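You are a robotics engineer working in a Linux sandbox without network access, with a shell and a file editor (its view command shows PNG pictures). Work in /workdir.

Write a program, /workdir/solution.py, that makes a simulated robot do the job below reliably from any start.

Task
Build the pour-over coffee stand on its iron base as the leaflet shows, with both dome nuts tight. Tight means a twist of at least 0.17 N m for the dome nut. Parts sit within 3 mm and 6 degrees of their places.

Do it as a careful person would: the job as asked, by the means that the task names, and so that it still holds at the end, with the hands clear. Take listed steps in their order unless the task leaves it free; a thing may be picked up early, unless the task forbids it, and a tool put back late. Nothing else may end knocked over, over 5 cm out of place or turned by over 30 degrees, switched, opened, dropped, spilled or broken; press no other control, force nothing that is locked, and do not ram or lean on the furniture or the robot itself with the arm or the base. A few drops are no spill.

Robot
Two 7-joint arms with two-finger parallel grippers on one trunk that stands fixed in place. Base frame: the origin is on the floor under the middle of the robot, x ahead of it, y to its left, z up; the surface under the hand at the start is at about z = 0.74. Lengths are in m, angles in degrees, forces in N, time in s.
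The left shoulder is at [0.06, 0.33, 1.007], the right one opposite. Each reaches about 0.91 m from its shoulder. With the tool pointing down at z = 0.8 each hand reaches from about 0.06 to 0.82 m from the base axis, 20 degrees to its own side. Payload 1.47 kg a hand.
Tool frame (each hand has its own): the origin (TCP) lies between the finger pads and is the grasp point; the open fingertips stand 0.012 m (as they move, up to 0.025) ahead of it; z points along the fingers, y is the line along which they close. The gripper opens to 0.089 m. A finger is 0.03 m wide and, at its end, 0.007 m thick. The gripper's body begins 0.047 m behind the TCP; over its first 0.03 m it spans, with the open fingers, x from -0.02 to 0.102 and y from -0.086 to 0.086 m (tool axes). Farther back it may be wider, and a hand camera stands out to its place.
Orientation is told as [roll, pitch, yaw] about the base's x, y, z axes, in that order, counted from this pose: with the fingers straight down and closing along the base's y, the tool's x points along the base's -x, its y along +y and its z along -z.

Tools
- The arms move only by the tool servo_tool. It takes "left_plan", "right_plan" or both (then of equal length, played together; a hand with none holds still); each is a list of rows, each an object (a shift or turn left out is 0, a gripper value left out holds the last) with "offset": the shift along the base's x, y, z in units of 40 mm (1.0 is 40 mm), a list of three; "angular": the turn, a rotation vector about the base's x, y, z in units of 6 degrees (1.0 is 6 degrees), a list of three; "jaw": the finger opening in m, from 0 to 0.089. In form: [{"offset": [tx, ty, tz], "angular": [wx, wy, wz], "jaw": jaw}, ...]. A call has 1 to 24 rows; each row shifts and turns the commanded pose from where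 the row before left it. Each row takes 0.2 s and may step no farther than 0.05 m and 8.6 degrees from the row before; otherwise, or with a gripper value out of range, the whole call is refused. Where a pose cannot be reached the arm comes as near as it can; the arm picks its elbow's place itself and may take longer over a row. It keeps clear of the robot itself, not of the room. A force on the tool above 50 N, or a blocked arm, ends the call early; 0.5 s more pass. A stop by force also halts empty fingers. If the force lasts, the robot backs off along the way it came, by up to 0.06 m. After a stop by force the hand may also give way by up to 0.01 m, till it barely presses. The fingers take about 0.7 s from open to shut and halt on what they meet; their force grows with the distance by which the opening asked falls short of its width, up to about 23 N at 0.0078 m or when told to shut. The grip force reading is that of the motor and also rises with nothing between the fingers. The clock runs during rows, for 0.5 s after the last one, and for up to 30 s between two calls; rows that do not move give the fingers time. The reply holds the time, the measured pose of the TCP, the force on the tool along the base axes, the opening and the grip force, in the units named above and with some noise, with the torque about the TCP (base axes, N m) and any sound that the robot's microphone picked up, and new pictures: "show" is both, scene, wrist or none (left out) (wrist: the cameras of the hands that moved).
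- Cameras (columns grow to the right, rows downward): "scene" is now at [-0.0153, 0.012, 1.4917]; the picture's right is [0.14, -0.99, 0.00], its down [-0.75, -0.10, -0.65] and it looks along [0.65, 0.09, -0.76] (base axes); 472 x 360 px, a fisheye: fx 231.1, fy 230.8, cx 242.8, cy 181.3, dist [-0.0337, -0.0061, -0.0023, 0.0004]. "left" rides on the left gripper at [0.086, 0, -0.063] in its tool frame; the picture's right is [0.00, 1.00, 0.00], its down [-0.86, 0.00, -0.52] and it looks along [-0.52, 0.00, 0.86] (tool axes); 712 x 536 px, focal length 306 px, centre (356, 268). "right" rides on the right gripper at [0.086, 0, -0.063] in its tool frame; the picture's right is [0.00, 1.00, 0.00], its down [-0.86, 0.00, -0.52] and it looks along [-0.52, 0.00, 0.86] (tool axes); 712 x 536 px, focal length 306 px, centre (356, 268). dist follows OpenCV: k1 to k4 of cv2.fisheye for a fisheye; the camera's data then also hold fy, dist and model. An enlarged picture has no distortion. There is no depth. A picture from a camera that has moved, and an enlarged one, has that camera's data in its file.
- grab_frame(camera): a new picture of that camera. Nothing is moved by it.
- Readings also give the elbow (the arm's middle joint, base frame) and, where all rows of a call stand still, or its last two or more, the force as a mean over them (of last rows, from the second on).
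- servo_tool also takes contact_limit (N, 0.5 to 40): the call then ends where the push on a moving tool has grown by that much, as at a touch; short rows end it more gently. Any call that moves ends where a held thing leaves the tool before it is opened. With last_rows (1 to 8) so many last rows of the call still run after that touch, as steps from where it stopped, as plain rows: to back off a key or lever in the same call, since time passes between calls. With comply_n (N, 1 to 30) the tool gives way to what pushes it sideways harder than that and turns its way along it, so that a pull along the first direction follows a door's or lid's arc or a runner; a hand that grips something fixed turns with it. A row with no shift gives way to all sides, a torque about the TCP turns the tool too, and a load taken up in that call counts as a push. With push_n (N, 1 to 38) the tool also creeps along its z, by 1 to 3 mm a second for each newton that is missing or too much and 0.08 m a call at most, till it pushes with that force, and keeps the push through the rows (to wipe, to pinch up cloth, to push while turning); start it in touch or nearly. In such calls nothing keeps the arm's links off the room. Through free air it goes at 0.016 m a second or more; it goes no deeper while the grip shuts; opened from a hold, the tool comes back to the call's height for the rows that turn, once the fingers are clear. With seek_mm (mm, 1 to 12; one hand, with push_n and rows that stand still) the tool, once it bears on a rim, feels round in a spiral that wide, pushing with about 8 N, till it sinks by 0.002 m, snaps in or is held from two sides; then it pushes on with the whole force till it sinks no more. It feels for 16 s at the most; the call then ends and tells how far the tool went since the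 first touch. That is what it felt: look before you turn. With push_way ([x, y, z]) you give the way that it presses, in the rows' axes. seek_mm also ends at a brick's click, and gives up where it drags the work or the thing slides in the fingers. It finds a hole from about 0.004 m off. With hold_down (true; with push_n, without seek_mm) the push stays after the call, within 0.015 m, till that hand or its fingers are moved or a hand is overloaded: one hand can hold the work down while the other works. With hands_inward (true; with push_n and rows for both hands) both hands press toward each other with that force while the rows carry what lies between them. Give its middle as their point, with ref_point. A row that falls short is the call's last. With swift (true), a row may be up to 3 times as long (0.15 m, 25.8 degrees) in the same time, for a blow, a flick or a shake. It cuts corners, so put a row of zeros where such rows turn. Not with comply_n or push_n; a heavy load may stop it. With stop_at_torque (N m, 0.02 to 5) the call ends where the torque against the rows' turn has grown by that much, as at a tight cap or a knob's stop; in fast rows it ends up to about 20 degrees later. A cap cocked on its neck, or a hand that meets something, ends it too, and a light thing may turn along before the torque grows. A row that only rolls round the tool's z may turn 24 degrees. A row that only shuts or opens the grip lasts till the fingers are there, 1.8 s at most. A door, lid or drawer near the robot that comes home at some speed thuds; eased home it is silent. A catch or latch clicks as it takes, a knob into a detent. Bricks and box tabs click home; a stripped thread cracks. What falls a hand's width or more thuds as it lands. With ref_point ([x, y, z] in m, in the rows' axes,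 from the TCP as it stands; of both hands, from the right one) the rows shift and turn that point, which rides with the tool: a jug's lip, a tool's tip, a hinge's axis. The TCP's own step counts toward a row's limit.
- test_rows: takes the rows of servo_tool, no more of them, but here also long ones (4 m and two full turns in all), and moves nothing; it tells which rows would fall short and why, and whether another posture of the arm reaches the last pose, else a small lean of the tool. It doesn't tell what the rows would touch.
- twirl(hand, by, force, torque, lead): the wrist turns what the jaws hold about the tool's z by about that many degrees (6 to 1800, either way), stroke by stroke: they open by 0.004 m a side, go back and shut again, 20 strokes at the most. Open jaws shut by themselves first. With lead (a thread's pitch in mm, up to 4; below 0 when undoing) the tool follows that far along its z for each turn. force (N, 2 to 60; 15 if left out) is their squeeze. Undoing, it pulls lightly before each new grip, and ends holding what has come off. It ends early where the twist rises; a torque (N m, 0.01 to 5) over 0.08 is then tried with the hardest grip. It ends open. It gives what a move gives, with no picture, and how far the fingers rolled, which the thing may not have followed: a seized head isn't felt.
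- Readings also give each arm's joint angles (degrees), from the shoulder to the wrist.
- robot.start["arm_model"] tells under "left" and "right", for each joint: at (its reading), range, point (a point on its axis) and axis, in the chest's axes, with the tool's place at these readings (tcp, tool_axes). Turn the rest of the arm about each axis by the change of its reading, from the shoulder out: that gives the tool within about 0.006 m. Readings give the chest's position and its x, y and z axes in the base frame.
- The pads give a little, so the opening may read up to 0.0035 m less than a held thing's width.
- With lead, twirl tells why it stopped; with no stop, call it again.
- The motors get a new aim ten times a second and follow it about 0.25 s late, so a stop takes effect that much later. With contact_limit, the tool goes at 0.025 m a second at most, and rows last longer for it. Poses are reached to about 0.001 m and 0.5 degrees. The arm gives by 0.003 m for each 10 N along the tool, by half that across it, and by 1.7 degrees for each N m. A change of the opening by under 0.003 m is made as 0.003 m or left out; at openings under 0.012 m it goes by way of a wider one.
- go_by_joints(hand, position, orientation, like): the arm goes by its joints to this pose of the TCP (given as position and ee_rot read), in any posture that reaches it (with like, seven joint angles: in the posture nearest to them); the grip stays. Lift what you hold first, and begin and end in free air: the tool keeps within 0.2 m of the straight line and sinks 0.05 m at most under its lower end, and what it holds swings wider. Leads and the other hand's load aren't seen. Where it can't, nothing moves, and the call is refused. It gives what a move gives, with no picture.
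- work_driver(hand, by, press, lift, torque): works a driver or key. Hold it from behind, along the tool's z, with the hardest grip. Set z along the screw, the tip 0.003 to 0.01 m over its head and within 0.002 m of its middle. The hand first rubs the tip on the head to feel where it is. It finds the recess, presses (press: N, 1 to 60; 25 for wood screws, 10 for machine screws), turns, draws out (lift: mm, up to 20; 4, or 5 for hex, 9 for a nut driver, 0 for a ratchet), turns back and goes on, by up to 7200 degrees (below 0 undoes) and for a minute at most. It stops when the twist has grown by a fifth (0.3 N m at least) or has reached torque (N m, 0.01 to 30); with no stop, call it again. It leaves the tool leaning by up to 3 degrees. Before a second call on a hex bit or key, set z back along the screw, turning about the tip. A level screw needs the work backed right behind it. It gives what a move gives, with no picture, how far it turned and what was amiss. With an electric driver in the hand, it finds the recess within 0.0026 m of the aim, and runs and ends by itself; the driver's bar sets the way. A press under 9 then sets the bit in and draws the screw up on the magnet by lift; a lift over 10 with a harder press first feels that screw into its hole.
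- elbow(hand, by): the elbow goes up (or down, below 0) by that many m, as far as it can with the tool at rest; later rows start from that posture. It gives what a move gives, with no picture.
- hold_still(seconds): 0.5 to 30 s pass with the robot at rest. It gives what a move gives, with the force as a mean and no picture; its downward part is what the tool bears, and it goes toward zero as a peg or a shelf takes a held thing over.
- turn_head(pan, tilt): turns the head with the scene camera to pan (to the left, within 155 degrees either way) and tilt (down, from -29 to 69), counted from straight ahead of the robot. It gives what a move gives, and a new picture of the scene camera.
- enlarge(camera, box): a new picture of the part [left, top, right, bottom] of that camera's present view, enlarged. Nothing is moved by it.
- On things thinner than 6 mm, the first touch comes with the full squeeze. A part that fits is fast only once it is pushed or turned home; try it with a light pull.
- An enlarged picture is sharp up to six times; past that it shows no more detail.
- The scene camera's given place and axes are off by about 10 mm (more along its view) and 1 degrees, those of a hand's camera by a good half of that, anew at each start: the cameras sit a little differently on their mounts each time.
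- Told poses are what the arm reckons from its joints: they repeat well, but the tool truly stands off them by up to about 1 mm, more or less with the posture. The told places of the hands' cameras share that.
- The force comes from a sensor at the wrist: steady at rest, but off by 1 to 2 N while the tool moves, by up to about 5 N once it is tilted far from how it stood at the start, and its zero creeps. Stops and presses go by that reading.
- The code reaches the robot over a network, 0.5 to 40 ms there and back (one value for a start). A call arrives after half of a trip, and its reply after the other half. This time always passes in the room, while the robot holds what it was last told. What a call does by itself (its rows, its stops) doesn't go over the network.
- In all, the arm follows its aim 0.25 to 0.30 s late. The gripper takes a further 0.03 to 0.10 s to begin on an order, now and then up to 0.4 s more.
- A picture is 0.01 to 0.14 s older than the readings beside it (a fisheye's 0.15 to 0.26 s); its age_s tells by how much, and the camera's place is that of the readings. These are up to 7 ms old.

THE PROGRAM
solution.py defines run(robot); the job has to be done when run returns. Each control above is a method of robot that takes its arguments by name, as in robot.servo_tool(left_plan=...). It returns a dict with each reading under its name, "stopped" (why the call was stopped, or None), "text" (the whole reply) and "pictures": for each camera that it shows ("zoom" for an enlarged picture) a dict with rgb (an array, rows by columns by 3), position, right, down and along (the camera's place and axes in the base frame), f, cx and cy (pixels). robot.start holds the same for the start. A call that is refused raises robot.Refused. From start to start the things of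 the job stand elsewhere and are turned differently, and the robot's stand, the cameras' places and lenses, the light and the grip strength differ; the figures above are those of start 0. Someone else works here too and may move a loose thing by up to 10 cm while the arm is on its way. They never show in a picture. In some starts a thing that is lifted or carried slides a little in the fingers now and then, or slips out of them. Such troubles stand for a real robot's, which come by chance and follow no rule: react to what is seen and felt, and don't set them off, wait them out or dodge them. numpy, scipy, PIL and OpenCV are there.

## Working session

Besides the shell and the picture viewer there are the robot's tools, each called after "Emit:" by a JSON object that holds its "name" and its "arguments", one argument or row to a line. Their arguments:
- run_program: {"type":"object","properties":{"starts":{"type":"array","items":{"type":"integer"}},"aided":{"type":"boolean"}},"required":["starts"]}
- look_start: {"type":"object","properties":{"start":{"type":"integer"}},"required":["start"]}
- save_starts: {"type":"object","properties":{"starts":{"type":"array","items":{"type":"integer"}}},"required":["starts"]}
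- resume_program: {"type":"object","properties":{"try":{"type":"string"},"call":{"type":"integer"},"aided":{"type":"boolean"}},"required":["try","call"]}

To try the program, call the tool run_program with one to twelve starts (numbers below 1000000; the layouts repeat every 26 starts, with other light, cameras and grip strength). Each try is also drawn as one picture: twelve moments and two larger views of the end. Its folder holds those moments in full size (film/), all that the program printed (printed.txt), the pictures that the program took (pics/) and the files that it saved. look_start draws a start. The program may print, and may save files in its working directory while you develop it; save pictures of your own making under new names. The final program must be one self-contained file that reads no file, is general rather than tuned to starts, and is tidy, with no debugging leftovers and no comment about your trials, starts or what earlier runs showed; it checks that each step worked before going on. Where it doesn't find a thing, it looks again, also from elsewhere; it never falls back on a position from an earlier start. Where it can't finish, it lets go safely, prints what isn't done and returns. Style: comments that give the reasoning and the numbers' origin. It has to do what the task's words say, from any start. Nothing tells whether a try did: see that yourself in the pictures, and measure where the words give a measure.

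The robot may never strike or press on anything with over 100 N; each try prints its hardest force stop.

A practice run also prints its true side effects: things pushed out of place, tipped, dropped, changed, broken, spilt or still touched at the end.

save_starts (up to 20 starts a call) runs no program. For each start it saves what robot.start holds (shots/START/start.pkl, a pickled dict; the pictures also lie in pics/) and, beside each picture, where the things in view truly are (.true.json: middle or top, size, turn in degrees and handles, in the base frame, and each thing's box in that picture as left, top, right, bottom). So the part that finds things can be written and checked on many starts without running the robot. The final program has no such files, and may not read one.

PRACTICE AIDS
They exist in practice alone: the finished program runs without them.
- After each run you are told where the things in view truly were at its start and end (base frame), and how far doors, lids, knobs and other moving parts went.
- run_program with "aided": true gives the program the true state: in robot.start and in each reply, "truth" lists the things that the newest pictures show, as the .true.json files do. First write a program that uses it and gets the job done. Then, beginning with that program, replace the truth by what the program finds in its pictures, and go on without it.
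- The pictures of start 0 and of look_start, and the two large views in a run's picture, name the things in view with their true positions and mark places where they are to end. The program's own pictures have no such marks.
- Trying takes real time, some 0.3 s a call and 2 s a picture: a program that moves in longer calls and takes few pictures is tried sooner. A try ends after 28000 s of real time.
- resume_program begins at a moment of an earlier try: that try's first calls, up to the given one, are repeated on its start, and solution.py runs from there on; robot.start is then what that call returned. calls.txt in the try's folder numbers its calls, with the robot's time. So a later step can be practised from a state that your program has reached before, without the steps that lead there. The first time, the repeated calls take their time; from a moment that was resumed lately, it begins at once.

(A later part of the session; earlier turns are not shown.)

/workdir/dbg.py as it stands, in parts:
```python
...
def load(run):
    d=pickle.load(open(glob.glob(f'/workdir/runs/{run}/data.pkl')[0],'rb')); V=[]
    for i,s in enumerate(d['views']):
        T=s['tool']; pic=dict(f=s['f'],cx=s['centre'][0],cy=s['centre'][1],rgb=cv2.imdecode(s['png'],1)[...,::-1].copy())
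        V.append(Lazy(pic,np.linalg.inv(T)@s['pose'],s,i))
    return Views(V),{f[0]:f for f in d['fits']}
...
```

View /workdir/runs/076_start678129/film.png

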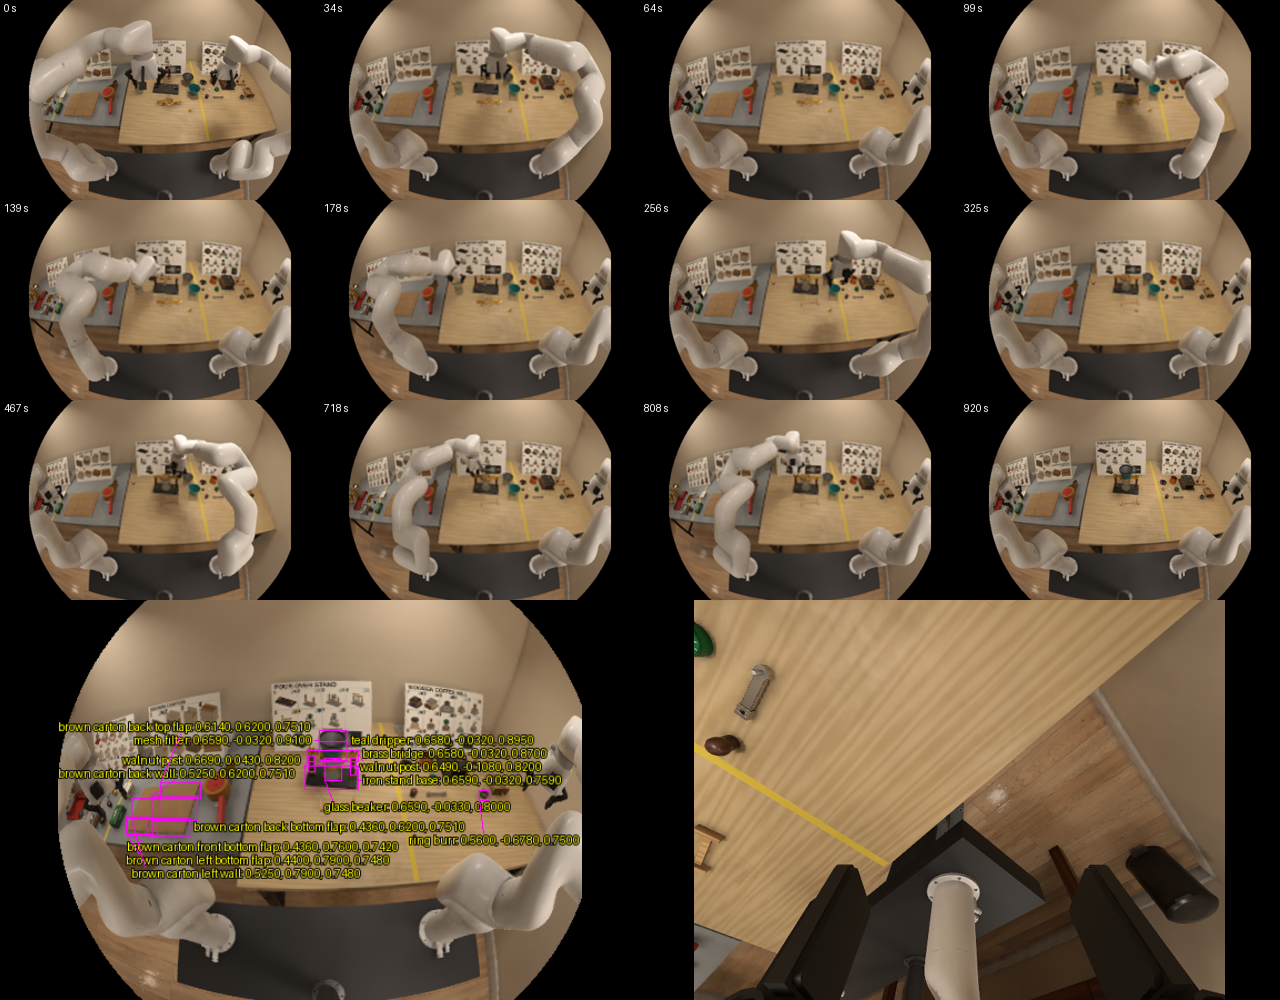

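```bash
cd /workdir && cat src/a_head.py src/f_plan.py && cat tmp/qt.py
```

```text
"""Build the pour-over coffee stand: posts, beaker, bridge, dome nuts, dripper, filter.

The parts are found by fitting their outlines to the hand cameras' pictures. A held part is
measured again in the hand, by the camera that also sees its seat, so that the errors of camera
and arm cancel and a part that slid in the fingers is still set down right. Each step is checked
by feel and in a picture; after a mishap the parts are searched for anew and the step is redone.
Lengths are in m and angles in degrees. A pose is a 4 x 4 matrix in the base frame.
"""
import copy
import dataclasses
import functools
import itertools
import math
from collections import Counter, namedtuple

import cv2
import numpy as np
from scipy import ndimage
from scipy.optimize import least_squares
from scipy.spatial import ConvexHull
from scipy.spatial.transform import Rotation

MM = 0.001


class Trouble(Exception):
    """A step did not work out; the text says what was seen or felt."""


class Askew(Trouble):
    """A part is not as it should be, but it was seen clearly and need not be searched for."""


class Lost(Trouble):
    """A part was not found from any side, so trying again is of no use."""


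# ---------------------------------------------------------------- poses

def shift(x=0.0, y=0.0, z=0.0):
    pose = np.eye(4)
    pose[:3, 3] = x, y, z
    return pose


def spin(x=0.0, y=0.0, z=0.0):
    """The turn by a rotation vector in degrees."""
    pose = np.eye(4)
    pose[:3, :3] = Rotation.from_rotvec([x, y, z], degrees=True).as_matrix()
    return pose


def apply(pose, points):
    return np.asarray(points) @ pose[:3, :3].T + pose[:3, 3]


def inverse(pose):
    return np.linalg.inv(pose)


def turn_between(a, b):
    """The rotation vector (base axes, degrees) that takes pose a's axes to pose b's."""
    return Rotation.from_matrix(b[:3, :3] @ a[:3, :3].T).as_rotvec(degrees=True)


def heading(vector):
    return math.degrees(math.atan2(vector[1], vector[0]))


def lean(pose):
    """The angle between the pose's z and the vertical."""
    return math.degrees(math.acos(np.clip(pose[2, 2], -1, 1)))


def apart(a, b):
    """The distance between two poses, seen from above."""
    return float(np.linalg.norm(a[:2, 3] - b[:2, 3]))


def wrap(angle, period=360):
    return (angle + period / 2) % period - period / 2


# ---------------------------------------------------------------- choosing grips and ways

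def tips_at(height, width, yaw=0, tilt=0):
    """The tool pose that has the fingertips at this height (mm) when they shut on this width."""
    return hand(0, 0, height * MM, yaw, tilt) @ shift(z=-tip_ahead(width * MM))


def sidelong(height, width, tilt, past):
    """A tool pose for a lying part, whose pads get only so far (mm) past its axis, short of the table."""
    corner = 16 * abs(math.cos(math.radians(tilt)))  # a finger's half width
    return shift(np.sign(tilt) * (past - corner) * MM) @ tips_at(height, width, tilt=tilt)


def tiptoe(height, width, yaw, tilt, past=9):
    """A tilted tool pose that has the pads' lower corners at this height, and the tips so far past the middle (mm)."""
    corner = 16 * abs(math.sin(math.radians(tilt)))
    return spin(z=yaw) @ shift(np.sign(tilt) * past * MM) @ tips_at(height + corner, width, tilt=tilt)


@dataclasses.dataclass(eq=False)
class Grip:
    tool: np.ndarray  # the tool's pose in the part's frame
    opening: float    # to come with
    width: float      # that is held
    flaw: float       # how much room it is worth to avoid this grip
    makeshift: bool   # serves only to move the part to a free spot


def grips(tools, opening, width, flaw=0):
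    """Grips that can seat a part, the preferred one first; sizes in mm."""
    return [Grip(tool, opening * MM, width * MM, (flaw + rank / 2) * MM, False) for rank, tool in enumerate(tools)]


def makeshifts(tools, opening, width, flaw=1):
    return [Grip(tool, opening * MM, width * MM, flaw * MM, True) for tool in tools]


# Frames on the cones' rims, with z up along the wall and y out through it.
DRIPPER_RIM = shift(0, 43 * MM, 66 * MM) @ spin(x=-20)
FILTER_RIM = shift(0, 44.5 * MM, 64.8 * MM) @ spin(x=-21)
# A part that lies is stood up by a grip at about 45 degrees to its axis, so that the hand is never
# level. Where that cannot be reached, a grip square to its axis lays it down elsewhere first.
GRIPS = {
    # Tilted by 35 degrees, the camera looks straight down past the post into the socket.
    'post': grips([hand(0, 0, 100 * MM, tilt=35)], 40, 16)
    + makeshifts([sidelong(height, 16, tilt, 5) for height in (35, 60, 85)
                  for tilt in (-45, -60, 65, 90, -90, 115, -115)], 30, 16)
    # Beside its faces, the pads roll a lying post into line as they shut.
    + makeshifts([spin(z=roll) @ sidelong(height, 16, tilt, 2) for height in (35, 60, 85)
                  for tilt in (90, -90) for roll in (18, -18)], 30, 16, flaw=3),
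    # The tilt keeps the knuckles clear of the posts, between which the beaker goes.
    'beaker': grips([hand(0, 0, 75 * MM, tilt=tilt) for tilt in (15, 35, 45)], 82, 60)
    + makeshifts([hand(0, 0, 75 * MM, tilt=tilt) for tilt in (-45, -55, 60)]
                 + [sidelong(46, 60, tilt, 18) for tilt in (90, -90)], 82, 60),
    # Across the ring, with the tips 4 mm under it. Off its rest, they stay 3 mm over the underside,
    # and close to the stand there is only room to pinch the ring's wall or, less firmly, its edge.
    'bridge': grips([tips_at(-4, 70, yaw, tilt) for yaw in (0, 20, -20) for tilt in (0, 12)], 84, 70)
    + grips([tips_at(3, 70, yaw) for yaw in (0, 20, -20, 42, -42)], 84, 70, flaw=5)
    + makeshifts([tiptoe(1.5, 70, yaw, tilt) for yaw in (25, -25, 50, -50) for tilt in (25, -25)], 80, 70, flaw=7)
    + makeshifts([spin(z=turn) @ shift(y=28 * MM) @ tips_at(3, 14, yaw)
                  for turn in (0, 30, -30) for yaw in (0, 180)], 26, 14, flaw=3),
    # In line with the tool, to be twirled; the tips stay 2.5 mm over the table and the bridge.
    'nut': grips([tips_at(2.5, 24)], 40, 24)
    + makeshifts([tips_at(6, 24, tilt=tilt) for tilt in (-15, 15)]
                 + [sidelong(6, 24, tilt, 10.5) for tilt in (55, 90, -90, 125)], 40, 24),
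    # Both cones are wider than the jaws, so their walls are pinched. At 132 degrees, a dripper that
    # stands on its rim can be laid on its side with the camera clear of the table.
    'dripper': grips([DRIPPER_RIM @ tips_at(-22, 0, yaw) for yaw in (0, 180)], 28, 4)
    + makeshifts([sidelong(21, 70, tilt, 14) for tilt in (90, -90, 115, -115, 132)], 89, 69),
    # The pinch is as deep as keeps the outer finger 2 mm off the dripper's rim. The mesh is too
    # slippery for a grip across the cone, so a filter that lies with its mouth away from the robot
    # is pinched aslant, from above.
    'filter': grips([FILTER_RIM @ tips_at(-12, 0, yaw) for yaw in (0, 180)], 24, 4)
    + makeshifts([FILTER_RIM @ tiptoe(-11, 0, yaw, tilt, 17) for yaw in (0, 180) for tilt in (62, -62)], 20, 4),
}
AMPLE = 10 * MM  # more room or reach than this makes a grip no better
BACK = shift(z=-25 * MM)  # the fingers come and go along their own line for this far
LIFT = shift(z=32 * MM)  # takes a post out of its 24 mm deep holder


def clearance(poses, points, things):
    """How near points that ride with the tool come to the things, over these tool poses."""
    return min(thing.gap(apply(pose, points)) for pose in poses for thing in things)


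def best_turn(arm, kind, grip, pose, things):
    """(merit, turn about the part's axis) for the best way to use a grip on a part at the pose.

    The merit is the tightest of the margins: to other things, of the reach, of the wrist's range,
    and to a hand so level that the arm comes near the table.
    """
    points, options = hand_points(grip.opening, grip.width), [(-1.0, 0)]
    for yaw in np.arange(0, 360, KINDS[kind].period or 15):
        tool = pose @ spin(z=yaw) @ grip.tool
        wrist = abs(wrap(heading(tool[:3, 0]) - arm.bearing(tool)))
        reach = min(arm.spare_reach(tool), arm.spare_reach(LIFT @ tool))
        # The wrist's range ends 180 degrees from the arm's bearing; past a lean of 70 the forearm is low.
        merit = min(reach / 2, np.interp(wrist, (100, 135, 165, 180), (10, 0, -2, -20)) * MM,
                    (70 - lean(tool @ FINGERS_DOWN)) * 0.5 * MM, AMPLE)
        if merit > -AMPLE and apply(tool, points)[:, 2].min() > arm.table - MM:
            merit = min(merit, clearance([tool, tool @ BACK, LIFT @ tool], points, things) - 2 * MM)
            options.append((merit - wrist * 0.01 * MM + min(reach, 0.1) / 100, yaw))
    return max(options)


Plan = namedtuple('Plan', 'merit arm grip pick_turn put_turn')


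def holds(arms, kind, pose, things, seat=False):
    """For each arm and grip: the grip, with its merit and best turn at this pose."""
    return {(arm, rank): (grip, *best_turn(arm, kind, grip, pose, things))
            for arm in arms for rank, grip in enumerate(GRIPS[kind]) if not (seat and grip.makeshift)}


def best_plan(at_start, at_end, failed):
    """The arm and grip that do best both where a part is and where it is to go.

    Each time that one of them has failed makes it count for less, so that others get their turn.
    """
    plans = []
    for (arm, rank), (grip, second, put_turn) in at_end.items():
        _, first, pick_turn = at_start[arm, rank]
        plans.append(Plan(min(first, second) + (first + second) / 10 - grip.flaw, arm, grip, pick_turn, put_turn))
    return max(plans, key=lambda plan: plan.merit - 2 * MM * failed[plan.arm, plan.grip])


def free_spots(arms, near, area, table, things):
    """A few poses on the bare table within reach of these arms, the roomiest and nearest first."""
    rated, spots = [], []
    for x, y in itertools.product(np.arange(TABLE_FRONT + 0.06, area[1], 0.02), np.arange(area[2], area[3], 0.02)):
        spot = shift(x, y, table)
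        room = min(thing.gap(np.array([[x, y, table + 5 * MM], [x, y, table + 60 * MM]]), 0.09) for thing in things)
        reach = min(arm.spare_reach(spot @ hand(0, 0, 0.06)) for arm in arms)
        rated.append((min(room, reach + 0.06, x - TABLE_FRONT) - 0.05 * apart(spot, near), spot))
    rated.sort(key=lambda pair: -pair[0])
    for merit, spot in rated:
        if not spots or (merit > 0.7 * rated[0][0] and all(apart(spot, other) > 0.05 for other in spots)):
            spots.append(spot)
    return spots[:5]


def way_across(arm, goal, points, things):
    """The level part of the way to the goal: as low as leaves 12 mm to everything in between."""
    for height in np.arange(max(arm.aim[2, 3], goal[2, 3]), 1.2, 0.01):
        start, end = (shift(z=height - pose[2, 3]) @ pose for pose in (arm.aim, goal))
        count = 2 + int(apart(start, end) / 0.02 + np.linalg.norm(turn_between(start, end)) / 15)
        poses = [arm.leaned(pose) for pose in [start] + arm.line(end, count, start)]
        lowest = min(apply(pose, points)[:, 2].min() for pose in poses)
        if min(lowest - arm.table, clearance(poses, points, things)) > 12 * MM:
            return poses
    raise Trouble('there is no free way')
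# per-side merits for the posts
import sys; sys.path.insert(0,'/workdir/tmp'); import t9
from t9 import *
import os
def truth2(s):
    d={}
    for c in ('scene','left','right'):
        for t in json.load(open(f'/workdir/shots/{s}/pics/000_{c}.true.json'))['things']:
            if t['name'] in NAMES: d[(t['name'],tuple(t['centre']))]=(NAMES[t['name']],L.shift(*t['centre'][:2],t['foot_top_z'][0])@L.spin(z=t['yaw']))
    return list(d.values())
t9.truth=truth2
def side(arm,grip,pose,things):
    k=L.KINDS['post']; L.KINDS['post']=k._replace(period=360)
    r=[L.best_turn(arm,'post',grip,pose@L.spin(z=y),things)[0] for y in (0,90,180,270)]
    L.KINDS['post']=k; return np.array(r)
for lay in range(26):
    n=next(n for n in range(700000,700120) if n%26==lay)
    try: job=mk(n)
    except Exception as e: print(lay,'skip',e); continue
    base=job.stand[0]; g=L.GRIPS['post'][0]; txt=[]
    for seat in job.far_first([L.Seat('post',base,L.shift(x,0,L.PLATE_TOP),0.02) for x in (L.SOCKET_X,-L.SOCKET_X)]):
        best=[];same=[]
        for part in [p for p in job.loose() if p.kind=='post']:
            for arm in job.arms:
                a=side(arm,g,part.pose,job.obstacles(part)); b=side(arm,g,seat.pose(),job.others(base))
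                for i in range(4):
                    for j in range(4):
                        m=min(a[i],b[j])+(a[i]+b[j])/10
                        best.append((m,arm.side[0],i,j,id(part),part))
        top=max(best,key=lambda t:t[0]); sm=max([t for t in best if t[2]==t[3]],key=lambda t:t[0])
        txt.append('%5.1f %s%d%d | same %5.1f %s%d'%(top[0]*1e3,*top[1:4],sm[0]*1e3,*sm[1:3]))
        p=sm[-1]; p.pose=seat.pose(); job.stand.append(p)
    print(lay,'   ||   '.join(txt))
```

```bash
cd /workdir && sed -n 1,330p src/g_job.py
```

```text
# ---------------------------------------------------------------- the job

class Seat(namedtuple('Seat', 'kind host offset depth')):
    """Where a part goes: its pose on the host, and how far above that the two can first touch."""

    def pose(self):
        return self.host.pose @ self.offset


HIGH = 1.02  # a hand at this height passes over the finished stand (0.94) with its camera
# The reach of a foot that goes into a hole, from its middle toward the diagonal.
FOOT = {'post': 11.3 * MM, 'beaker': 30 * MM, 'dripper': 24.5 * MM}
CONES = 'dripper', 'filter'


def socket(kind, pose):
    """For a post in its seat, the socket round it, whose edges are easily taken for the post's."""
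    return [apply(pose, block(13, 13, 0, 24))] if kind == 'post' else []


class Job:
    def __init__(self, robot):
        self.mishaps = Trouble, robot.Refused
        self.arms = [Arm(robot, side) for side in ('left', 'right')]
        self.parts, self.fixtures, self.stand = [], [], []
        self.area, self.first_views = TABLE_AREA, []
        self.held = self.in_hand = None  # the part in the fingers, and its pose in the tool frame
        self.grip, self.failed = None, Counter()  # the last grip used, and how often each has failed

    def of_kind(self, kind):
        return [part for part in self.parts if part.kind == kind]

    def loose(self):
        return [part for part in self.parts if part not in self.stand]

    def others(self, *things):
        return [thing for thing in self.parts + self.fixtures if thing not in things]

    # ------------------------------------------------------------ finding everything

    def look_round(self):
        """Survey the table with both hands, from other places too if need be."""
        right = self.arms[1]
        right.swing(station(right, PARK))
        for nudge in NUDGES:
            try:
                return self.find_parts([survey(arm, nudge) for arm in self.arms])
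            except Trouble as trouble:
                print(f'Looking round: {trouble}.')
        raise Trouble('the parts were not all found')

    def find_parts(self, own_views):
        """Find every part in the two hands' pictures, and from them what stands round about."""
        views, table = own_views[0] + own_views[1], self.arm.table
        parts, area = [], TABLE_AREA
        for kind, facts in KINDS.items():
            found = sightings(kind, views, table, area, parts)[:facts.count]
            if sum(seen.support > facts.support for seen in found) < facts.count:
                raise Trouble(f'a {kind} is missing')
            parts += [Thing(kind, seen.pose) for seen in found]
            if kind == 'base':
                base = parts[0]
                area = own_area(views, table, base)
                # Each arm is off in height by its own millimetre or two.
                for arm, own in zip(self.arms, own_views):
                    arm.table = fit(base.shape, base.pose, own, UPRIGHT).pose[2, 3]
        self.parts, self.stand, self.area = parts, [base], area
        self.first_views = self.without(self.loose(), views)
        a, b = [post.pose[:3, 3] for post in self.of_kind('post')]
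        _, back, low, high = area
        self.fixtures = [
            Thing('holder', shift(*(a + b)[:2] / 2, table) @ spin(z=heading(a - b))),
            Thing('rest', shift(z=-KINDS['bridge'].foot) @ self.of_kind('bridge')[0].pose),
            Thing('leaflet', shift(back, 0, table)),
            Thing('neighbour', shift(0.6, low, table) @ spin(z=-90)),
            Thing('neighbour', shift(0.6, high, table) @ spin(z=90))]

    @staticmethod
    def without(parts, views):
        return [view.hiding([body for part in parts for body in part.bodies()]) for view in views]

    def look_again(self, seat):
        """Find the base and all loose parts anew; go on looking from elsewhere while one is missing."""
        views, missing = [], [self.stand[0]] + self.loose()
        for nudge, beyond in zip(NUDGES, (0.08, 0.2, 0.2)):
            for arm in sorted(self.arms, key=lambda arm: arm is not self.arm):
                self.use(arm)
                for place in SURVEY[1:]:
                    self.fly(station(arm, place, nudge))
                    arm.set_jaw(OPEN)
                    views.append(arm.look())
            for part in list(missing):
                seen = self.see(part, watching(views, part.corners()))
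                if seen.support > 0.7 and seen.count > 60:
                    self.update(part, seen.pose)
                    missing.remove(part)
            for part in list(missing):
                known = [other for other in self.parts if other not in missing and other.kind != 'base']
                hints = [part.pose] + [shift(z=5 * MM) @ seat.pose()] * (part.kind == seat.kind)
                # All but the flat parts can roll over the tape.
                area = self.area + np.array([0, 0, -beyond, beyond]) * (KINDS[part.kind].lying is not None)
                merit, pose = search(part, hints, self.without(known, views), self.first_views, self.arm.table, area)
                D('FOUND', part.kind, _fmt(pose), round(merit, 2), 'was', _fmt(part.pose))
                if merit > 0.45:
                    self.update(part, pose)
                    missing.remove(part)
            if not missing:
                return
        # A part that is not needed yet may lie under another one; it is looked for again in its turn.
        for part in missing:
            if part.kind in ('base', seat.kind):
                raise Lost(f'the {part.kind} is nowhere to be seen')

    # ------------------------------------------------------------ moving about

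    def use(self, arm):
        """Work with this arm from now on; the other one makes way."""
        if arm is not self.arm:
            self.fly(station(self.arm, PARK))
            for thing in self.others():
                thing.pose = shift(z=arm.table - self.arm.table) @ thing.pose
            self.arm = arm

    def fly(self, goal):
        """Take the empty hand over everything to a high pose, with the arm in a fresh posture."""
        arm = self.arm
        if arm.aim[2, 3] < HIGH - MM:
            arm.go(arm.leaned(shift(z=HIGH - arm.aim[2, 3]) @ arm.aim), rest=0)
        arm.swing(arm.leaned(shift(z=max(0, HIGH - goal[2, 3])) @ goal, 15 * MM))

    def travel(self, goal):
        """Carry the held part up, across and down, in separate calls so that no corner is cut."""
        arm = self.arm
        arm.go(arm.leaned(LIFT @ arm.aim), step=0.01)
        points = np.vstack([hand_points(self.grip.opening, self.grip.width), filled(self.held.bodies(self.in_hand))])
        across = way_across(arm, goal, points, self.others(self.held))
        if across[0][2, 3] > arm.aim[2, 3] + MM:
            arm.go(across[0], rest=0)
        arm.go(*across[1:], rest=0)
        arm.go(arm.leaned(goal))

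    def clear_of(self, part, tool):
        """The tool pose drawn back and raised till the whole hand is 15 mm over the part."""
        lowest = apply(tool @ BACK, hand_points(self.grip.opening, self.grip.width))[:, 2].min()
        return self.arm.leaned(shift(z=max(0, part.corners()[:, 2].max() + 15 * MM - lowest)) @ tool @ BACK)

    # ------------------------------------------------------------ measuring

    def unhidden(self, thing, views):
        """The views without the parts that stand in front of the thing."""
        middle, clear = thing.corners().mean(0), []
        for view in views:
            eye = view.pose[:3, 3]
            bodies = [body for other in self.parts if other not in (thing, self.held) for body in other.bodies()
                      if np.linalg.norm(body.mean(0) - eye) < np.linalg.norm(middle - eye)
                      and body[:, 2].max() > thing.pose[2, 3] + 10 * MM]
            if self.held not in (None, thing):
                bodies += self.held.bodies(view.tool @ self.in_hand)
            clear.append(view.hiding(bodies))
        return clear

    def see(self, thing, views):
        """Fit a standing thing within a few millimetres of where it is expected.

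        A view that shows only parallel edges fits as well anywhere along them. So the fit stays
        by the expected pose, unless one farther off explains clearly more.
        """
        views = self.unhidden(thing, views)
        _, other = scan(thing.shape, [thing.pose], views, 4 * MM, MM)[0]
        kept, slid = fit(thing.shape, thing.pose, views, KNOWN), fit(thing.shape, other, views, NEAR)
        D('  SEE', thing.kind, 'kept %.2f' % kept.support, np.round((kept.pose - thing.pose)[:3, 3] * 1e3, 1), 'slid %.2f' % slid.support, np.round((slid.pose - thing.pose)[:3, 3] * 1e3, 1), slid.count)
        return slid if slid.support > kept.support + 0.04 else kept

    def locate(self, thing, views):
        """Bring a standing thing's pose up to date."""
        seen = self.see(thing, views)
        if seen.support < 0.4:
            raise Trouble(f'the {thing.kind} is not where it was')
        self.update(thing, seen.pose)

    def update(self, thing, pose):
        """What has been built moves as one."""
        change = pose @ inverse(thing.pose)
        for moved in self.stand if thing in self.stand else [thing]:
            moved.pose = change @ moved.pose

    def expect(self, parts, view):
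        """Make sure that no part is gone from a place which the view shows well."""
        for part in parts:
            seen = self.see(part, [view])
            if seen.count > 60 and seen.support < 0.35:
                raise Trouble(f'the {part.kind} is not where it was')

    def measure_grip(self, views, background=()):
        """See how the held part sits in the fingers, leaving out bodies behind it that would mislead.

        Returns whether it was seen clearly.
        """
        part, tool = self.held, views[0].tool
        if part.kind == 'post':
            # The pads' edges are easily taken for its sides, so 0.5 mm more is left out along them.
            # With one side hidden, its depth follows only from the fact that the pads centre it.
            background = [*background, *(apply(tool, b) for b in finger_blocks(self.arm.opening - MM))]
            foot, axis = self.in_hand[:3, 3], self.in_hand[:3, 2]
            self.in_hand = shift(y=((foot @ axis) * axis - foot)[1]) @ self.in_hand
        part.pose = tool @ self.in_hand
        if not self.holding():
            raise Trouble(f'the {part.kind} is no longer in the fingers')
        views = [view.hiding(background) for view in views]
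        # The bridge's ring can also roll between the pads.
        freedom, rolls = (IN_HAND[:5] + (5,), range(-20, 21, 2)) if part.kind == 'bridge' else (IN_HAND, [0])
        seen = fit(part.shape, part.pose, views, freedom, frame=tool)
        if seen.support < 0.75:  # it may have slid farther than a fit reaches
            guesses = [tool @ spin(y=angle) @ self.in_hand @ spin(z=roll)
                       for angle in range(-24, 25, 2) for roll in rolls]
            for _, guess in scan(part.shape, guesses, views, 10 * MM, MM, tool[:3, ::2].T)[:3]:
                other = fit(part.shape, guess, views, freedom, frame=tool)
                if other.support > seen.support + 0.1 and other.count > 0.5 * seen.count:
                    seen = other
        if seen.support < 0.4:
            return False
        D('  GRIP', np.round((inverse(tool) @ seen.pose @ inverse(self.in_hand))[:3, 3] * 1e3, 1), np.round(turn_between(self.in_hand, inverse(tool) @ seen.pose), 1))
        part.pose, self.in_hand = seen.pose, inverse(tool) @ seen.pose
        return True

    def inspect(self, part, seat):
        """See that the part sits in its seat, and note just where.

        A slantwise look shows heights and leans, but is a millimetre unsure along its own way. So
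        the cones, which have the most play, get a second look from the side. The limits are the
        task's 3 mm and 6 degrees, less 1 mm sideways and 1 degree for this measurement's own error.
        """
        arm, base, views = self.arm, self.stand[0], []
        yaws, freedom = ((90, -170), LOOSE) if part.kind in CONES else ((-170,), IN_SEAT)
        part.pose = seat.pose() @ spin(z=heading((inverse(seat.pose()) @ part.pose)[:3, 0]))
        for yaw in yaws:
            self.fly(shift(*base.pose[:2, 3]) @ spin(z=yaw * arm.sign) @ hand(0.09, 0, HIGH))
            arm.set_jaw(OPEN)
            views += [arm.look(), arm.look(part.corners())]
        on_base = inverse(base.pose) @ part.pose
        self.locate(base, views[::2])
        part.pose = base.pose @ on_base
        views = [view.hiding(socket(part.kind, part.pose)) for view in self.unhidden(part, views)]
        seen = fit(part.shape, part.pose, views, freedom)
        off = inverse(part.pose) @ seen.pose
        D('  SITS', part.kind, round(seen.support, 2), seen.count, _fmt(off))
        close = np.linalg.norm(off[:3, 3]) < 3 * MM and apart(seen.pose, part.pose) < 2 * MM and lean(off) < 5
        if seen.support < 0.4:
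            raise Trouble(f'the {part.kind} is not seen in its place')
        if not close:
            part.pose = seen.pose
            raise Askew(f'the {part.kind} does not sit right')
        part.pose = part.pose @ shift(*off[:2, 3])

    # ------------------------------------------------------------ taking and setting down

    def take(self, part, plan, wary):
        """Grip a part. If wary, see first that no loose part has been moved."""
        arm, self.grip = plan.arm, plan.grip
        self.use(arm)
        part.pose = part.pose @ spin(z=plan.pick_turn)
        self.fly(self.clear_of(part, part.pose @ plan.grip.tool))
        if wary:
            self.expect(self.loose(), arm.look())
        arm.go(self.clear_of(part, part.pose @ plan.grip.tool), jaw=plan.grip.opening)
        views = [arm.look(), arm.look(part.corners())]
        # Only so close a look tells which way up a nut is. One that is high up sits on its stud.
        if part.kind == 'nut' and part.pose[2, 3] < arm.table + POST_WOOD:
            seen = tumbled(part, self.unhidden(part, views))
            D('  TUMBLED', round(seen.support, 2), _fmt(seen.pose))
            if seen.support > max(0.6, self.see(part, views).support + 0.15):
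                part.pose = seen.pose
                raise Askew('the nut does not rest as it seemed from afar')
        self.locate(part, views)
        tool = part.pose @ plan.grip.tool
        arm.go(self.clear_of(part, tool), rest=0)
        touched = arm.feel(tool @ BACK, 5 * MM) or arm.feel(tool, 5 * MM)
        # Within the last 3 mm, the tips have only met what the part rests on.
        if np.linalg.norm((arm.pose - tool)[:3, 3]) > (3 if touched else 5) * MM:
            raise Trouble(f'the fingers did not get all the way to the {part.kind}')
        if touched:
            arm.rise(1.5 * MM)
        seen = self.see(part, [arm.look()])
        if seen.support < 0.35 or apart(seen.pose, part.pose) > 4 * MM:
            raise Trouble(f'the {part.kind} is not between the fingers')
        arm.set_jaw(0)
        self.held, self.in_hand = part, inverse(arm.pose) @ part.pose
        if not self.holding():
            width, self.held = arm.opening, None
            arm.set_jaw(plan.grip.opening)
            raise Trouble(f'the fingers closed to {width / MM:.0f} mm on the {part.kind}')

    def holding(self):
        """Whether the opening fits the part; the pads give by up to 3.5 mm."""
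        return self.held is not None and max(self.grip.width - 6 * MM, MM) < self.arm.opening < self.grip.width + 5 * MM

    def tool_for(self, pose, plan):
        """The tool pose that brings the held part to the pose, turned about as planned."""
        period = KINDS[self.held.kind].period
        turn = heading((spin(z=plan.put_turn) @ plan.grip.tool @ self.in_hand)[:3, 0])
        turn -= wrap(turn, period) if period else 0
        return pose @ spin(z=turn) @ inverse(self.in_hand)

    def edge_in(self, seated, depth, attempt):
        """Start the held part's foot into its hole edge first. Returns whether it met the rim.

        A socket leaves 0.35 mm a side, less than the arm's error, and a foot that is dragged over
        the rim turns the part in the fingers. Leaned toward a diagonal, so that this side is 5.5 mm
        lower, the foot dips into the hole from 3.5 mm aside. It is moved till it bears on the wall,
        let down along it and set upright.
        """
        arm, reach = self.arm, FOOT[self.held.kind]
        slant = math.degrees(math.asin(5.5 * MM / (2 * reach)))

        def tool(share, aside, height):
            return shift(z=height) @ seated @ edge @ shift(aside * MM) @ spin(y=share * slant) @ inverse(edge)

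        def dip():
            return (arm.pose @ edge - seated @ edge)[2, 3] + 0.3 * MM

        # Each attempt goes on to the next diagonal toward which the arm can lean.
        for diagonal in range(attempt, attempt + 4):
            edge = self.in_hand @ spin(z=45 + 90 * diagonal) @ shift(reach)
            if arm.spare_reach(tool(1, 3.5, depth + 12 * MM)) > 5 * MM:
                break
        arm.go(tool(1, -3.5, depth + 12 * MM), step=0.01, rest=0)
        if not arm.feel(tool(1, -3.5, depth - 14 * MM), 1.2 * MM, 3):
```

```bash
cd /workdir && sed -n 330,570p src/g_job.py
```

```text
        if not arm.feel(tool(1, -3.5, depth - 14 * MM), 1.2 * MM, 3):
            return False
        arm.follow([tool(1, 2.1, dip())], 1.5 * MM, rest=1)
        arm.feel(tool(1, 2.1, dip() - 3.3 * MM), MM, 3)
        height = dip()
        D('  dip', round((height - depth) * 1e3, 1))
        # The part gives way in the fingers, so the push against the wall has to go on all the while.
        arm.follow([tool(share, 3.5 - 1.4 * share, height) for share in (0.85, 0.7, 0.55, 0.4, 0.2, 0)])
        if not arm.feel(tool(0, 2.1, height - 4 * MM), 1.5 * MM):
            arm.follow([tool(0, 0.7, height - 4 * MM)], rest=0)
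        return True

    def put(self, seat, plan):
        """Bring the held part into its seat, by sight and then by feel."""
        arm, part = self.arm, self.held

        def goal(height):
            return arm.leaned(shift(z=height) @ self.tool_for(seat.pose(), plan))

        def still_to_go():
            return (arm.pose @ self.in_hand - seat.pose())[2, 3]

        # From a little behind, the camera sees the seat beside the part's foot. The long bridge
        # would hide the base's ends from there, so it is held off sideways, toward the robot.
        way = wrap(heading(seat.pose()[:3, 1]), 180) if part.kind == 'bridge' else heading(goal(0)[:3, 0])
        behind = shift(*-25 * MM * spin(z=way)[:3, 0])
        self.travel(behind @ goal(seat.depth + 15 * MM))
        for attempt in range(5):
            views = [arm.look()]
            if part.kind in ('post', 'nut'):
                views.append(arm.look(np.vstack([apply(seat.pose(), block(15, 15, 0, 25)),
                                                 apply(arm.pose @ self.in_hand, block(15, 15, 0, 20))])))
            if not self.measure_grip(views, socket(part.kind, seat.pose())):
                raise Trouble(f'the {part.kind} is not seen clearly in the fingers')
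            self.locate(seat.host, views)
            arm.go(goal(seat.depth + 15 * MM), step=0.01, rest=0)
            tight = part.kind == 'post' or (attempt and part.kind in FOOT)
            started = not tight or self.edge_in(goal(0), seat.depth, attempt)
            # A part that has missed stands a whole depth too high, and a nut meets its thread 7 mm up.
            # A filter that touches early has slid along its slanted wall, and thus sideways too.
            limit = {'nut': 10 * MM, 'filter': 3 * MM}.get(part.kind, min(0.65 * seat.depth, 7 * MM))
            # A nut that grazes the stud's tip can still take on the thread as the hand runs on. The hand
            # then comes back to where it touched, with the post hanging on; only another push tells.
            for _ in range(4 if part.kind == 'nut' else 1):
                touched = started and arm.feel(shift(z=-10 * MM - still_to_go()) @ arm.aim, 1.5 * MM)
                D('  left', started, touched, round(still_to_go() * 1e3, 2), np.round((arm.pose - goal(0))[:2, 3] * 1e3, 2))
                if still_to_go() < limit:
                    break
            if touched and still_to_go() < limit:
                arm.settle()
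                # Nothing centres a cone within its play. The arm moves in steps of about a
                # millimetre, so it is set right only if it has strayed by most of one.
                if part.kind in CONES and apart(arm.pose, goal(0)) > 0.7 * MM:
                    arm.follow([shift(*(goal(0) - arm.pose)[:2, 3]) @ arm.aim], rest=1)
                return
            arm.go(arm.leaned(shift(z=seat.depth + 15 * MM - still_to_go()) @ arm.aim), step=0.01, rest=0)
            arm.go(arm.leaned(behind @ goal(seat.depth + 15 * MM)), step=0.01)
        raise Trouble(f'the {part.kind} does not go into its place')

    def set_aside(self, spot, plan):
        """Set the held part down in a pose on the table."""
        arm, part = self.arm, self.held
        self.travel(shift(z=25 * MM) @ self.tool_for(spot, plan))
        self.measure_grip([arm.look()])
        arm.go(shift(z=15 * MM) @ self.tool_for(spot, plan), step=0.01)
        arm.feel(shift(z=-10 * MM) @ self.tool_for(spot, plan), 1.5 * MM, 3)
        self.release()
        part.pose = shift(*(part.pose - spot)[:2, 3]) @ spot

    def screw(self, seat):
        """Run the nut down its M6 thread (1 mm a turn, six turns) and tighten it.

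        The task wants 0.17 N m; 0.25 is asked for, since the wrist's torque reading is off by a few
        hundredths. The hand creeps by up to 0.5 mm a stroke and would ride off the knurl, so after
        every few strokes it is set back onto the stud's axis, with its tips 5 mm over the bridge.
        """
        arm = self.arm
        home = shift(*(arm.pose @ self.in_hand)[:2, 3], seat.pose()[2, 3]) @ tips_at(5, 24)
        for _ in range(10):
            stopped = arm.twirl(by=600, lead=1.0, torque=0.25)
            if stopped:
                break
            arm.go(arm.leaned(home @ spin(z=heading((inverse(home) @ arm.pose)[:3, 0]))), step=0.01)
        if 'torque asked for' not in (stopped or ''):
            self.held = None
            arm.set_jaw(self.grip.opening)
            raise Trouble('the nut does not come tight')

    def release(self):
        """Open by 7 mm a side and draw back along the fingers, then rise clear."""
        arm, part = self.arm, self.held
        part.pose, self.held = arm.pose @ self.in_hand, None
        arm.set_jaw(min(self.grip.opening, arm.opening + 14 * MM))
        clear = self.clear_of(part, arm.aim)
        arm.go(arm.leaned(arm.aim @ BACK), step=0.01, rest=0)
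        arm.go(clear, rest=0)

    # ------------------------------------------------------------ the steps

    def obstacles(self, part):
        """What a hand at the part has to keep clear of; not the neighbour's place if it lies in it."""
        return [thing for thing in self.others(part)
                if thing.kind != 'neighbour' or thing.gap(part.corners()) > 0]

    def relays(self, part, at_part, at_seat):
        """Poses on the table from which the part could go on: (merit, part, pose, plan to get there)."""
        def rated(pose, *stages):
            legs = [best_plan(start, end, self.failed) for start, end in zip(stages, stages[1:])]
            merits = [leg.merit for leg in legs]
            # Each leg is a further chance of a mishap.
            return 0.8 * min(merits) + 0.2 * np.mean(merits) - 2 * MM * (len(legs) - 1), part, pose, legs[0]

        things, fallen = self.others(part), lean(part.pose) > 30
        # A nut is so short that the fingers which stand it up reach past its foot; it drops that far.
        drop = shift(z=8 * MM if fallen and part.kind == 'nut' else 0)
        for spot in free_spots(self.arms, part.pose, self.area, self.arm.table, things):
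            at_spot = holds(self.arms, part.kind, drop @ spot, things)
            yield rated(spot, at_part, at_spot, at_seat)
            for side in lying(part.kind, 90) if fallen else []:
                at_side = holds(self.arms, part.kind, spot @ side, things)
                yield rated(spot @ side, at_part, at_side, at_spot, at_seat)

    def fetch(self, seat, wary):
        """Take a part for the seat, by way of free spots if no one grip can do it all."""
        parts = [part for part in self.loose() if part.kind == seat.kind]
        for stage in range(4):
            in_seat = [part for part in parts if apart(part.pose, seat.pose()) < 10 * MM]
            at_seat = holds(self.arms, seat.kind, seat.pose(), self.others(seat.host, *in_seat), seat=True)
            at_part = {part: holds(self.arms, part.kind, part.pose, self.obstacles(part)) for part in parts}
            plans = {part: best_plan(at_part[part], at_seat, self.failed) for part in parts}
            part = max(parts, key=lambda part: plans[part].merit)
            plan, spot = plans[part], None
            if plan.merit < 2 * MM and stage < 3:
                relay = max((relay for part in parts for relay in self.relays(part, at_part[part], at_seat)),
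                            key=lambda relay: relay[0])
                if relay[0] > plan.merit:
                    _, part, spot, plan = relay
            D('PLAN', seat.kind, plan.arm.side, round(plan.merit * 1e3, 1), 'grip', [g is plan.grip for g in GRIPS[seat.kind]].index(True), plan.pick_turn, plan.put_turn, _fmt(part.pose), 'relay ' + _fmt(spot) if spot is not None else '')
            # The hand's model is generous and the approach ends at a touch, so a tight plan is still tried.
            if plan.merit < -16 * MM:
                break
            table = self.arm.table
            self.take(part, plan, wary)
            if spot is None:
                return part, plan
            self.set_aside(shift(z=self.arm.table - table) @ spot, plan)
        raise Trouble(f'no hand can get at the {seat.kind} and its place')

    def free_hand(self):
        """After a mishap, put a part that is still held on a free spot, or just draw back."""
        arm, part = self.arm, self.held
        if self.holding():
            grip, things = dataclasses.replace(self.grip, tool=inverse(self.in_hand)), self.others(part)
            spots = free_spots([arm], arm.pose, self.area, arm.table, things)
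            poses = spots + [spot @ side for spot in spots for side in lying(part.kind, 90)]
            options = [(*best_turn(arm, part.kind, grip, pose, things), pose) for pose in poses]
            merit, turn, pose = max(options, key=lambda option: min(option[0], 0))
            self.set_aside(pose, Plan(merit, arm, grip, 0, turn))
        else:
            self.held = None
            arm.follow([arm.leaned(arm.aim @ BACK)], step=0.01, rest=0)

    def bring(self, seat, wary):
        """Get a part into the seat, and let go of it there."""
        for part in self.loose():
            off = inverse(seat.pose()) @ part.pose
            if part.kind == seat.kind == 'nut' and apart(off, shift()) < 3 * MM and abs(off[2, 3]) < 12 * MM:
                # This one is on its stud already, so it must not be lifted.
                at_part = holds(self.arms, 'nut', part.pose, self.others(part, seat.host), seat=True)
                self.take(part, best_plan(at_part, at_part, self.failed), wary)
                break
        else:
            part, plan = self.fetch(seat, wary)
            self.put(seat, plan)
        if part.kind == 'nut':
            self.screw(seat)
        self.release()
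        return part

    def fit_part(self, seat):
        """One of the leaflet's steps, with fresh starts after a mishap."""
        mishap = None
        for _ in range(15):
            try:
                if mishap and not isinstance(mishap, Askew):
                    self.free_hand()
                    self.look_again(seat)
                part = self.bring(seat, wary=not mishap)
                self.inspect(part, seat)
                self.stand.append(part)
                return part
            except self.mishaps as trouble:
                print(f'Fitting the {seat.kind}: {trouble}.')
                D('TROUBLE', trouble)
                self.failed[self.arm, self.grip] += 1
                mishap = trouble
                if isinstance(mishap, Lost):
                    break
        raise Trouble(f'the {seat.kind} could not be fitted')

    def far_first(self, seats):
        """Seats for a pair of parts, so ordered that the second part is not carried past the first."""
        source = next(part for part in self.loose() if part.kind == seats[0].kind)
        return sorted(seats, key=lambda seat: -apart(seat.pose(), source.pose))

    def build(self):
        """The leaflet's steps in their order. The heights are those of the parts' shapes."""
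        base, ends = self.stand[0], (SOCKET_X, -SOCKET_X)
        for seat in self.far_first([Seat('post', base, shift(x, 0, PLATE_TOP), SOCKET_TOP - PLATE_TOP) for x in ends]):
            self.fit_part(seat)
        self.fit_part(Seat('beaker', base, shift(z=PLATE_TOP), 6 * MM))
        bridge = self.fit_part(Seat('bridge', base, shift(z=PLATE_TOP + POST_WOOD), POST_TOP - POST_WOOD))
        for seat in self.far_first([Seat('nut', bridge, shift(x, 0, BRIDGE_THICK), 12 * MM) for x in ends]):
            self.fit_part(seat)
        dripper = self.fit_part(Seat('dripper', bridge, shift(z=-4 * MM), 12 * MM))
        # The filter has 2 mm of play. It goes on the base's axis, or that would add to the dripper's play.
        x, y = (inverse(dripper.pose) @ base.pose)[:2, 3]
        self.fit_part(Seat('filter', dripper, shift(x, y, 16.5 * MM), 50 * MM))

    def finish(self):
        """Put down what is still held, take the hand away, and tell what is not done."""
        try:
            if self.held is not None:
                self.free_hand()
            self.fly(station(self.arm, PARK))
        except self.mishaps as trouble:
            print(f'Clearing away: {trouble}.')
        undone = Counter({kind: facts.count for kind, facts in KINDS.items() if kind != 'base'})
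        undone -= Counter(part.kind for part in self.stand)
        print(f'Not in place: {", ".join(undone.elements())}.' if undone else 'The stand is built.')


def run(robot):
    job = Job(robot)
    try:
        job.look_round()
        job.build()
    except job.mishaps as trouble:
        print(f'Giving up: {trouble}.')
    job.finish()
```

```bash
cd /workdir && python3 - <<'E'
import json
d=json.load(open('shots/0/pics/000_scene.true.json'))
print({k:(v if k!='things' else len(v)) for k,v in d.items()})
for t in d['things']:
    if 'post' in t['name'] or 'base' in t['name']: print(t)
E
grep -n "period" src/*.py | head -30; sed -n 1,40p src/b_shapes.py | head -5; grep -n "KINDS = " -A14 src/b_shapes.py; timeout 500 python3 tmp/qt.py
```

```text
{'time_s': 0.0, 'things': 16}
{'name': 'iron stand base', 'centre': [0.67, 0.043, 0.759], 'size': [0.196, 0.1, 0.038], 'yaw': -90.0, 'tilt': 0, 'foot_top_z': [0.74, 0.778], 'box': [232, 166, 279, 189]}
{'name': 'walnut post', 'centre': [0.772, 0.073, 0.814], 'size': [0.016, 0.016, 0.132], 'yaw': -86.0, 'tilt': 0, 'foot_top_z': [0.748, 0.88], 'box': [251, 138, 255, 158]}
{'name': 'walnut post', 'centre': [0.776, 0.013, 0.814], 'size': [0.016, 0.016, 0.132], 'yaw': -86.0, 'tilt': 0, 'foot_top_z': [0.748, 0.88], 'box': [263, 138, 268, 158]}
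src/a_head.py:80:def wrap(angle, period=360):
src/a_head.py:81:    return (angle + period / 2) % period - period / 2
src/e_find.py:40:Kind = namedtuple('Kind', 'count foot cue heights size slack period support lying')
src/e_find.py:57:    yaws = np.arange(0, facts.period, 15 if kind == 'post' else 6) if facts.period else [0]
src/e_find.py:60:    for x, y in seeds[:4 if facts.period == 180 else 8]:
src/e_find.py:108:    period, tile, found = KINDS[part.kind].period, 0.12, []
src/e_find.py:109:    standing = [spin(z=heading(part.pose[:3, 0]) + yaw) for yaw in np.arange(-period / 2, period / 2 + 1, 15)]
src/f_plan.py:95:    for yaw in np.arange(0, 360, KINDS[kind].period or 15):
src/g_job.py:302:        period = KINDS[self.held.kind].period
src/g_job.py:304:        turn -= wrap(turn, period) if period else 0


# ---------------------------------------------------------------- the parts' shapes
# Sizes are in mm, measured on the parts from several calibrated views. A shape is a list of
# convex pieces; its origin lies in the middle of its underside, with z up.
0   5.6 l01 | same   5.5 l0   ||    12.4 l11 | same  12.4 l1
1  11.7 l01 | same  11.6 l0   ||    12.6 l11 | same  12.6 l1
2   5.3 r21 | same   5.3 r2   ||    12.6 l11 | same  12.6 l1
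3   5.2 l11 | same   5.2 l1   ||    12.7 l11 | same  12.7 l1
4  11.8 l01 | same  11.7 l0   ||    12.8 l11 | same  12.8 l1
5   5.1 l11 | same   5.1 l1   ||    12.6 l11 | same  12.6 l1
6   6.5 l01 | same   6.4 l0   ||    12.5 r11 | same  12.5 r1
7   5.0 r11 | same   5.0 r1   ||    12.6 l11 | same  12.6 l1
8   5.2 l11 | same   5.2 l1   ||    12.8 l11 | same  12.8 l1
9   5.3 l11 | same   5.3 l1   ||    13.1 l11 | same  13.1 l1
10   8.8 l01 | same   8.8 l0   ||    12.9 l11 | same  12.9 l1
11   8.1 r23 | same   6.5 r2   ||    12.5 l13 | same -1098.9 l3
12   5.2 l11 | same   5.2 l1   ||    12.7 l11 | same  12.7 l1
13   5.3 l11 | same   5.3 l1   ||    12.9 l11 | same  12.9 l1
14  11.5 l01 | same  11.5 l0   ||    12.9 r11 | same  12.9 r1
15   5.1 l11 | same   5.1 l1   ||    12.5 l11 | same  12.5 l1
16   5.2 l11 | same   5.2 l1   ||    12.7 l11 | same  12.7 l1
17   5.0 l11 | same   5.0 l1   ||    12.4 l11 | same  12.4 l1
18   5.2 l11 | same   5.2 l1   ||    12.8 l11 | same  12.8 l1
19   5.1 l11 | same   5.1 l1   ||    12.6 l11 | same  12.6 l1
20   5.2 l11 | same   5.2 l1   ||    12.6 l11 | same  12.6 l1
21   5.4 r11 | same   5.4 r1   ||    12.9 r11 | same  12.9 r1
22   4.8 r11 | same   4.8 r1   ||    12.4 l11 | same  12.4 l1
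23   6.2 r21 | same   6.2 r2   ||    12.5 l11 | same  12.5 l1
24   5.2 l11 | same   5.2 l1   ||    12.7 l11 | same  12.7 l1
25   9.8 l01 | same   9.8 l0   ||    12.6 l11 | same  12.6 l1
```

```bash
cd /workdir && python3 - <<'E'
done=[556464,567157,578006,588018,598030,608043,618055,628067,638080,648092,658104,668117,678129,688141]
left=sorted(set(range(26))-{n%26 for n in done}); print(left)
out=[]
for i,l in enumerate(left):
    n=710000+i*11003
    n+= (l-n)%26
    out.append(n)
print(out)
E
ls runs | grep -E "start(7|8)[0-9]{5}"; cmp solution.py final_v9.py && echo final
```

```text
[1, 3, 5, 6, 8, 10, 13, 15, 17, 20, 22, 24]
[710009, 721009, 732009, 743034, 754034, 765034, 776035, 787035, 798035, 809036, 820036, 831036]
066_start700060
066_start700065
066_start700088
066_start700091
066_start700113
final
```

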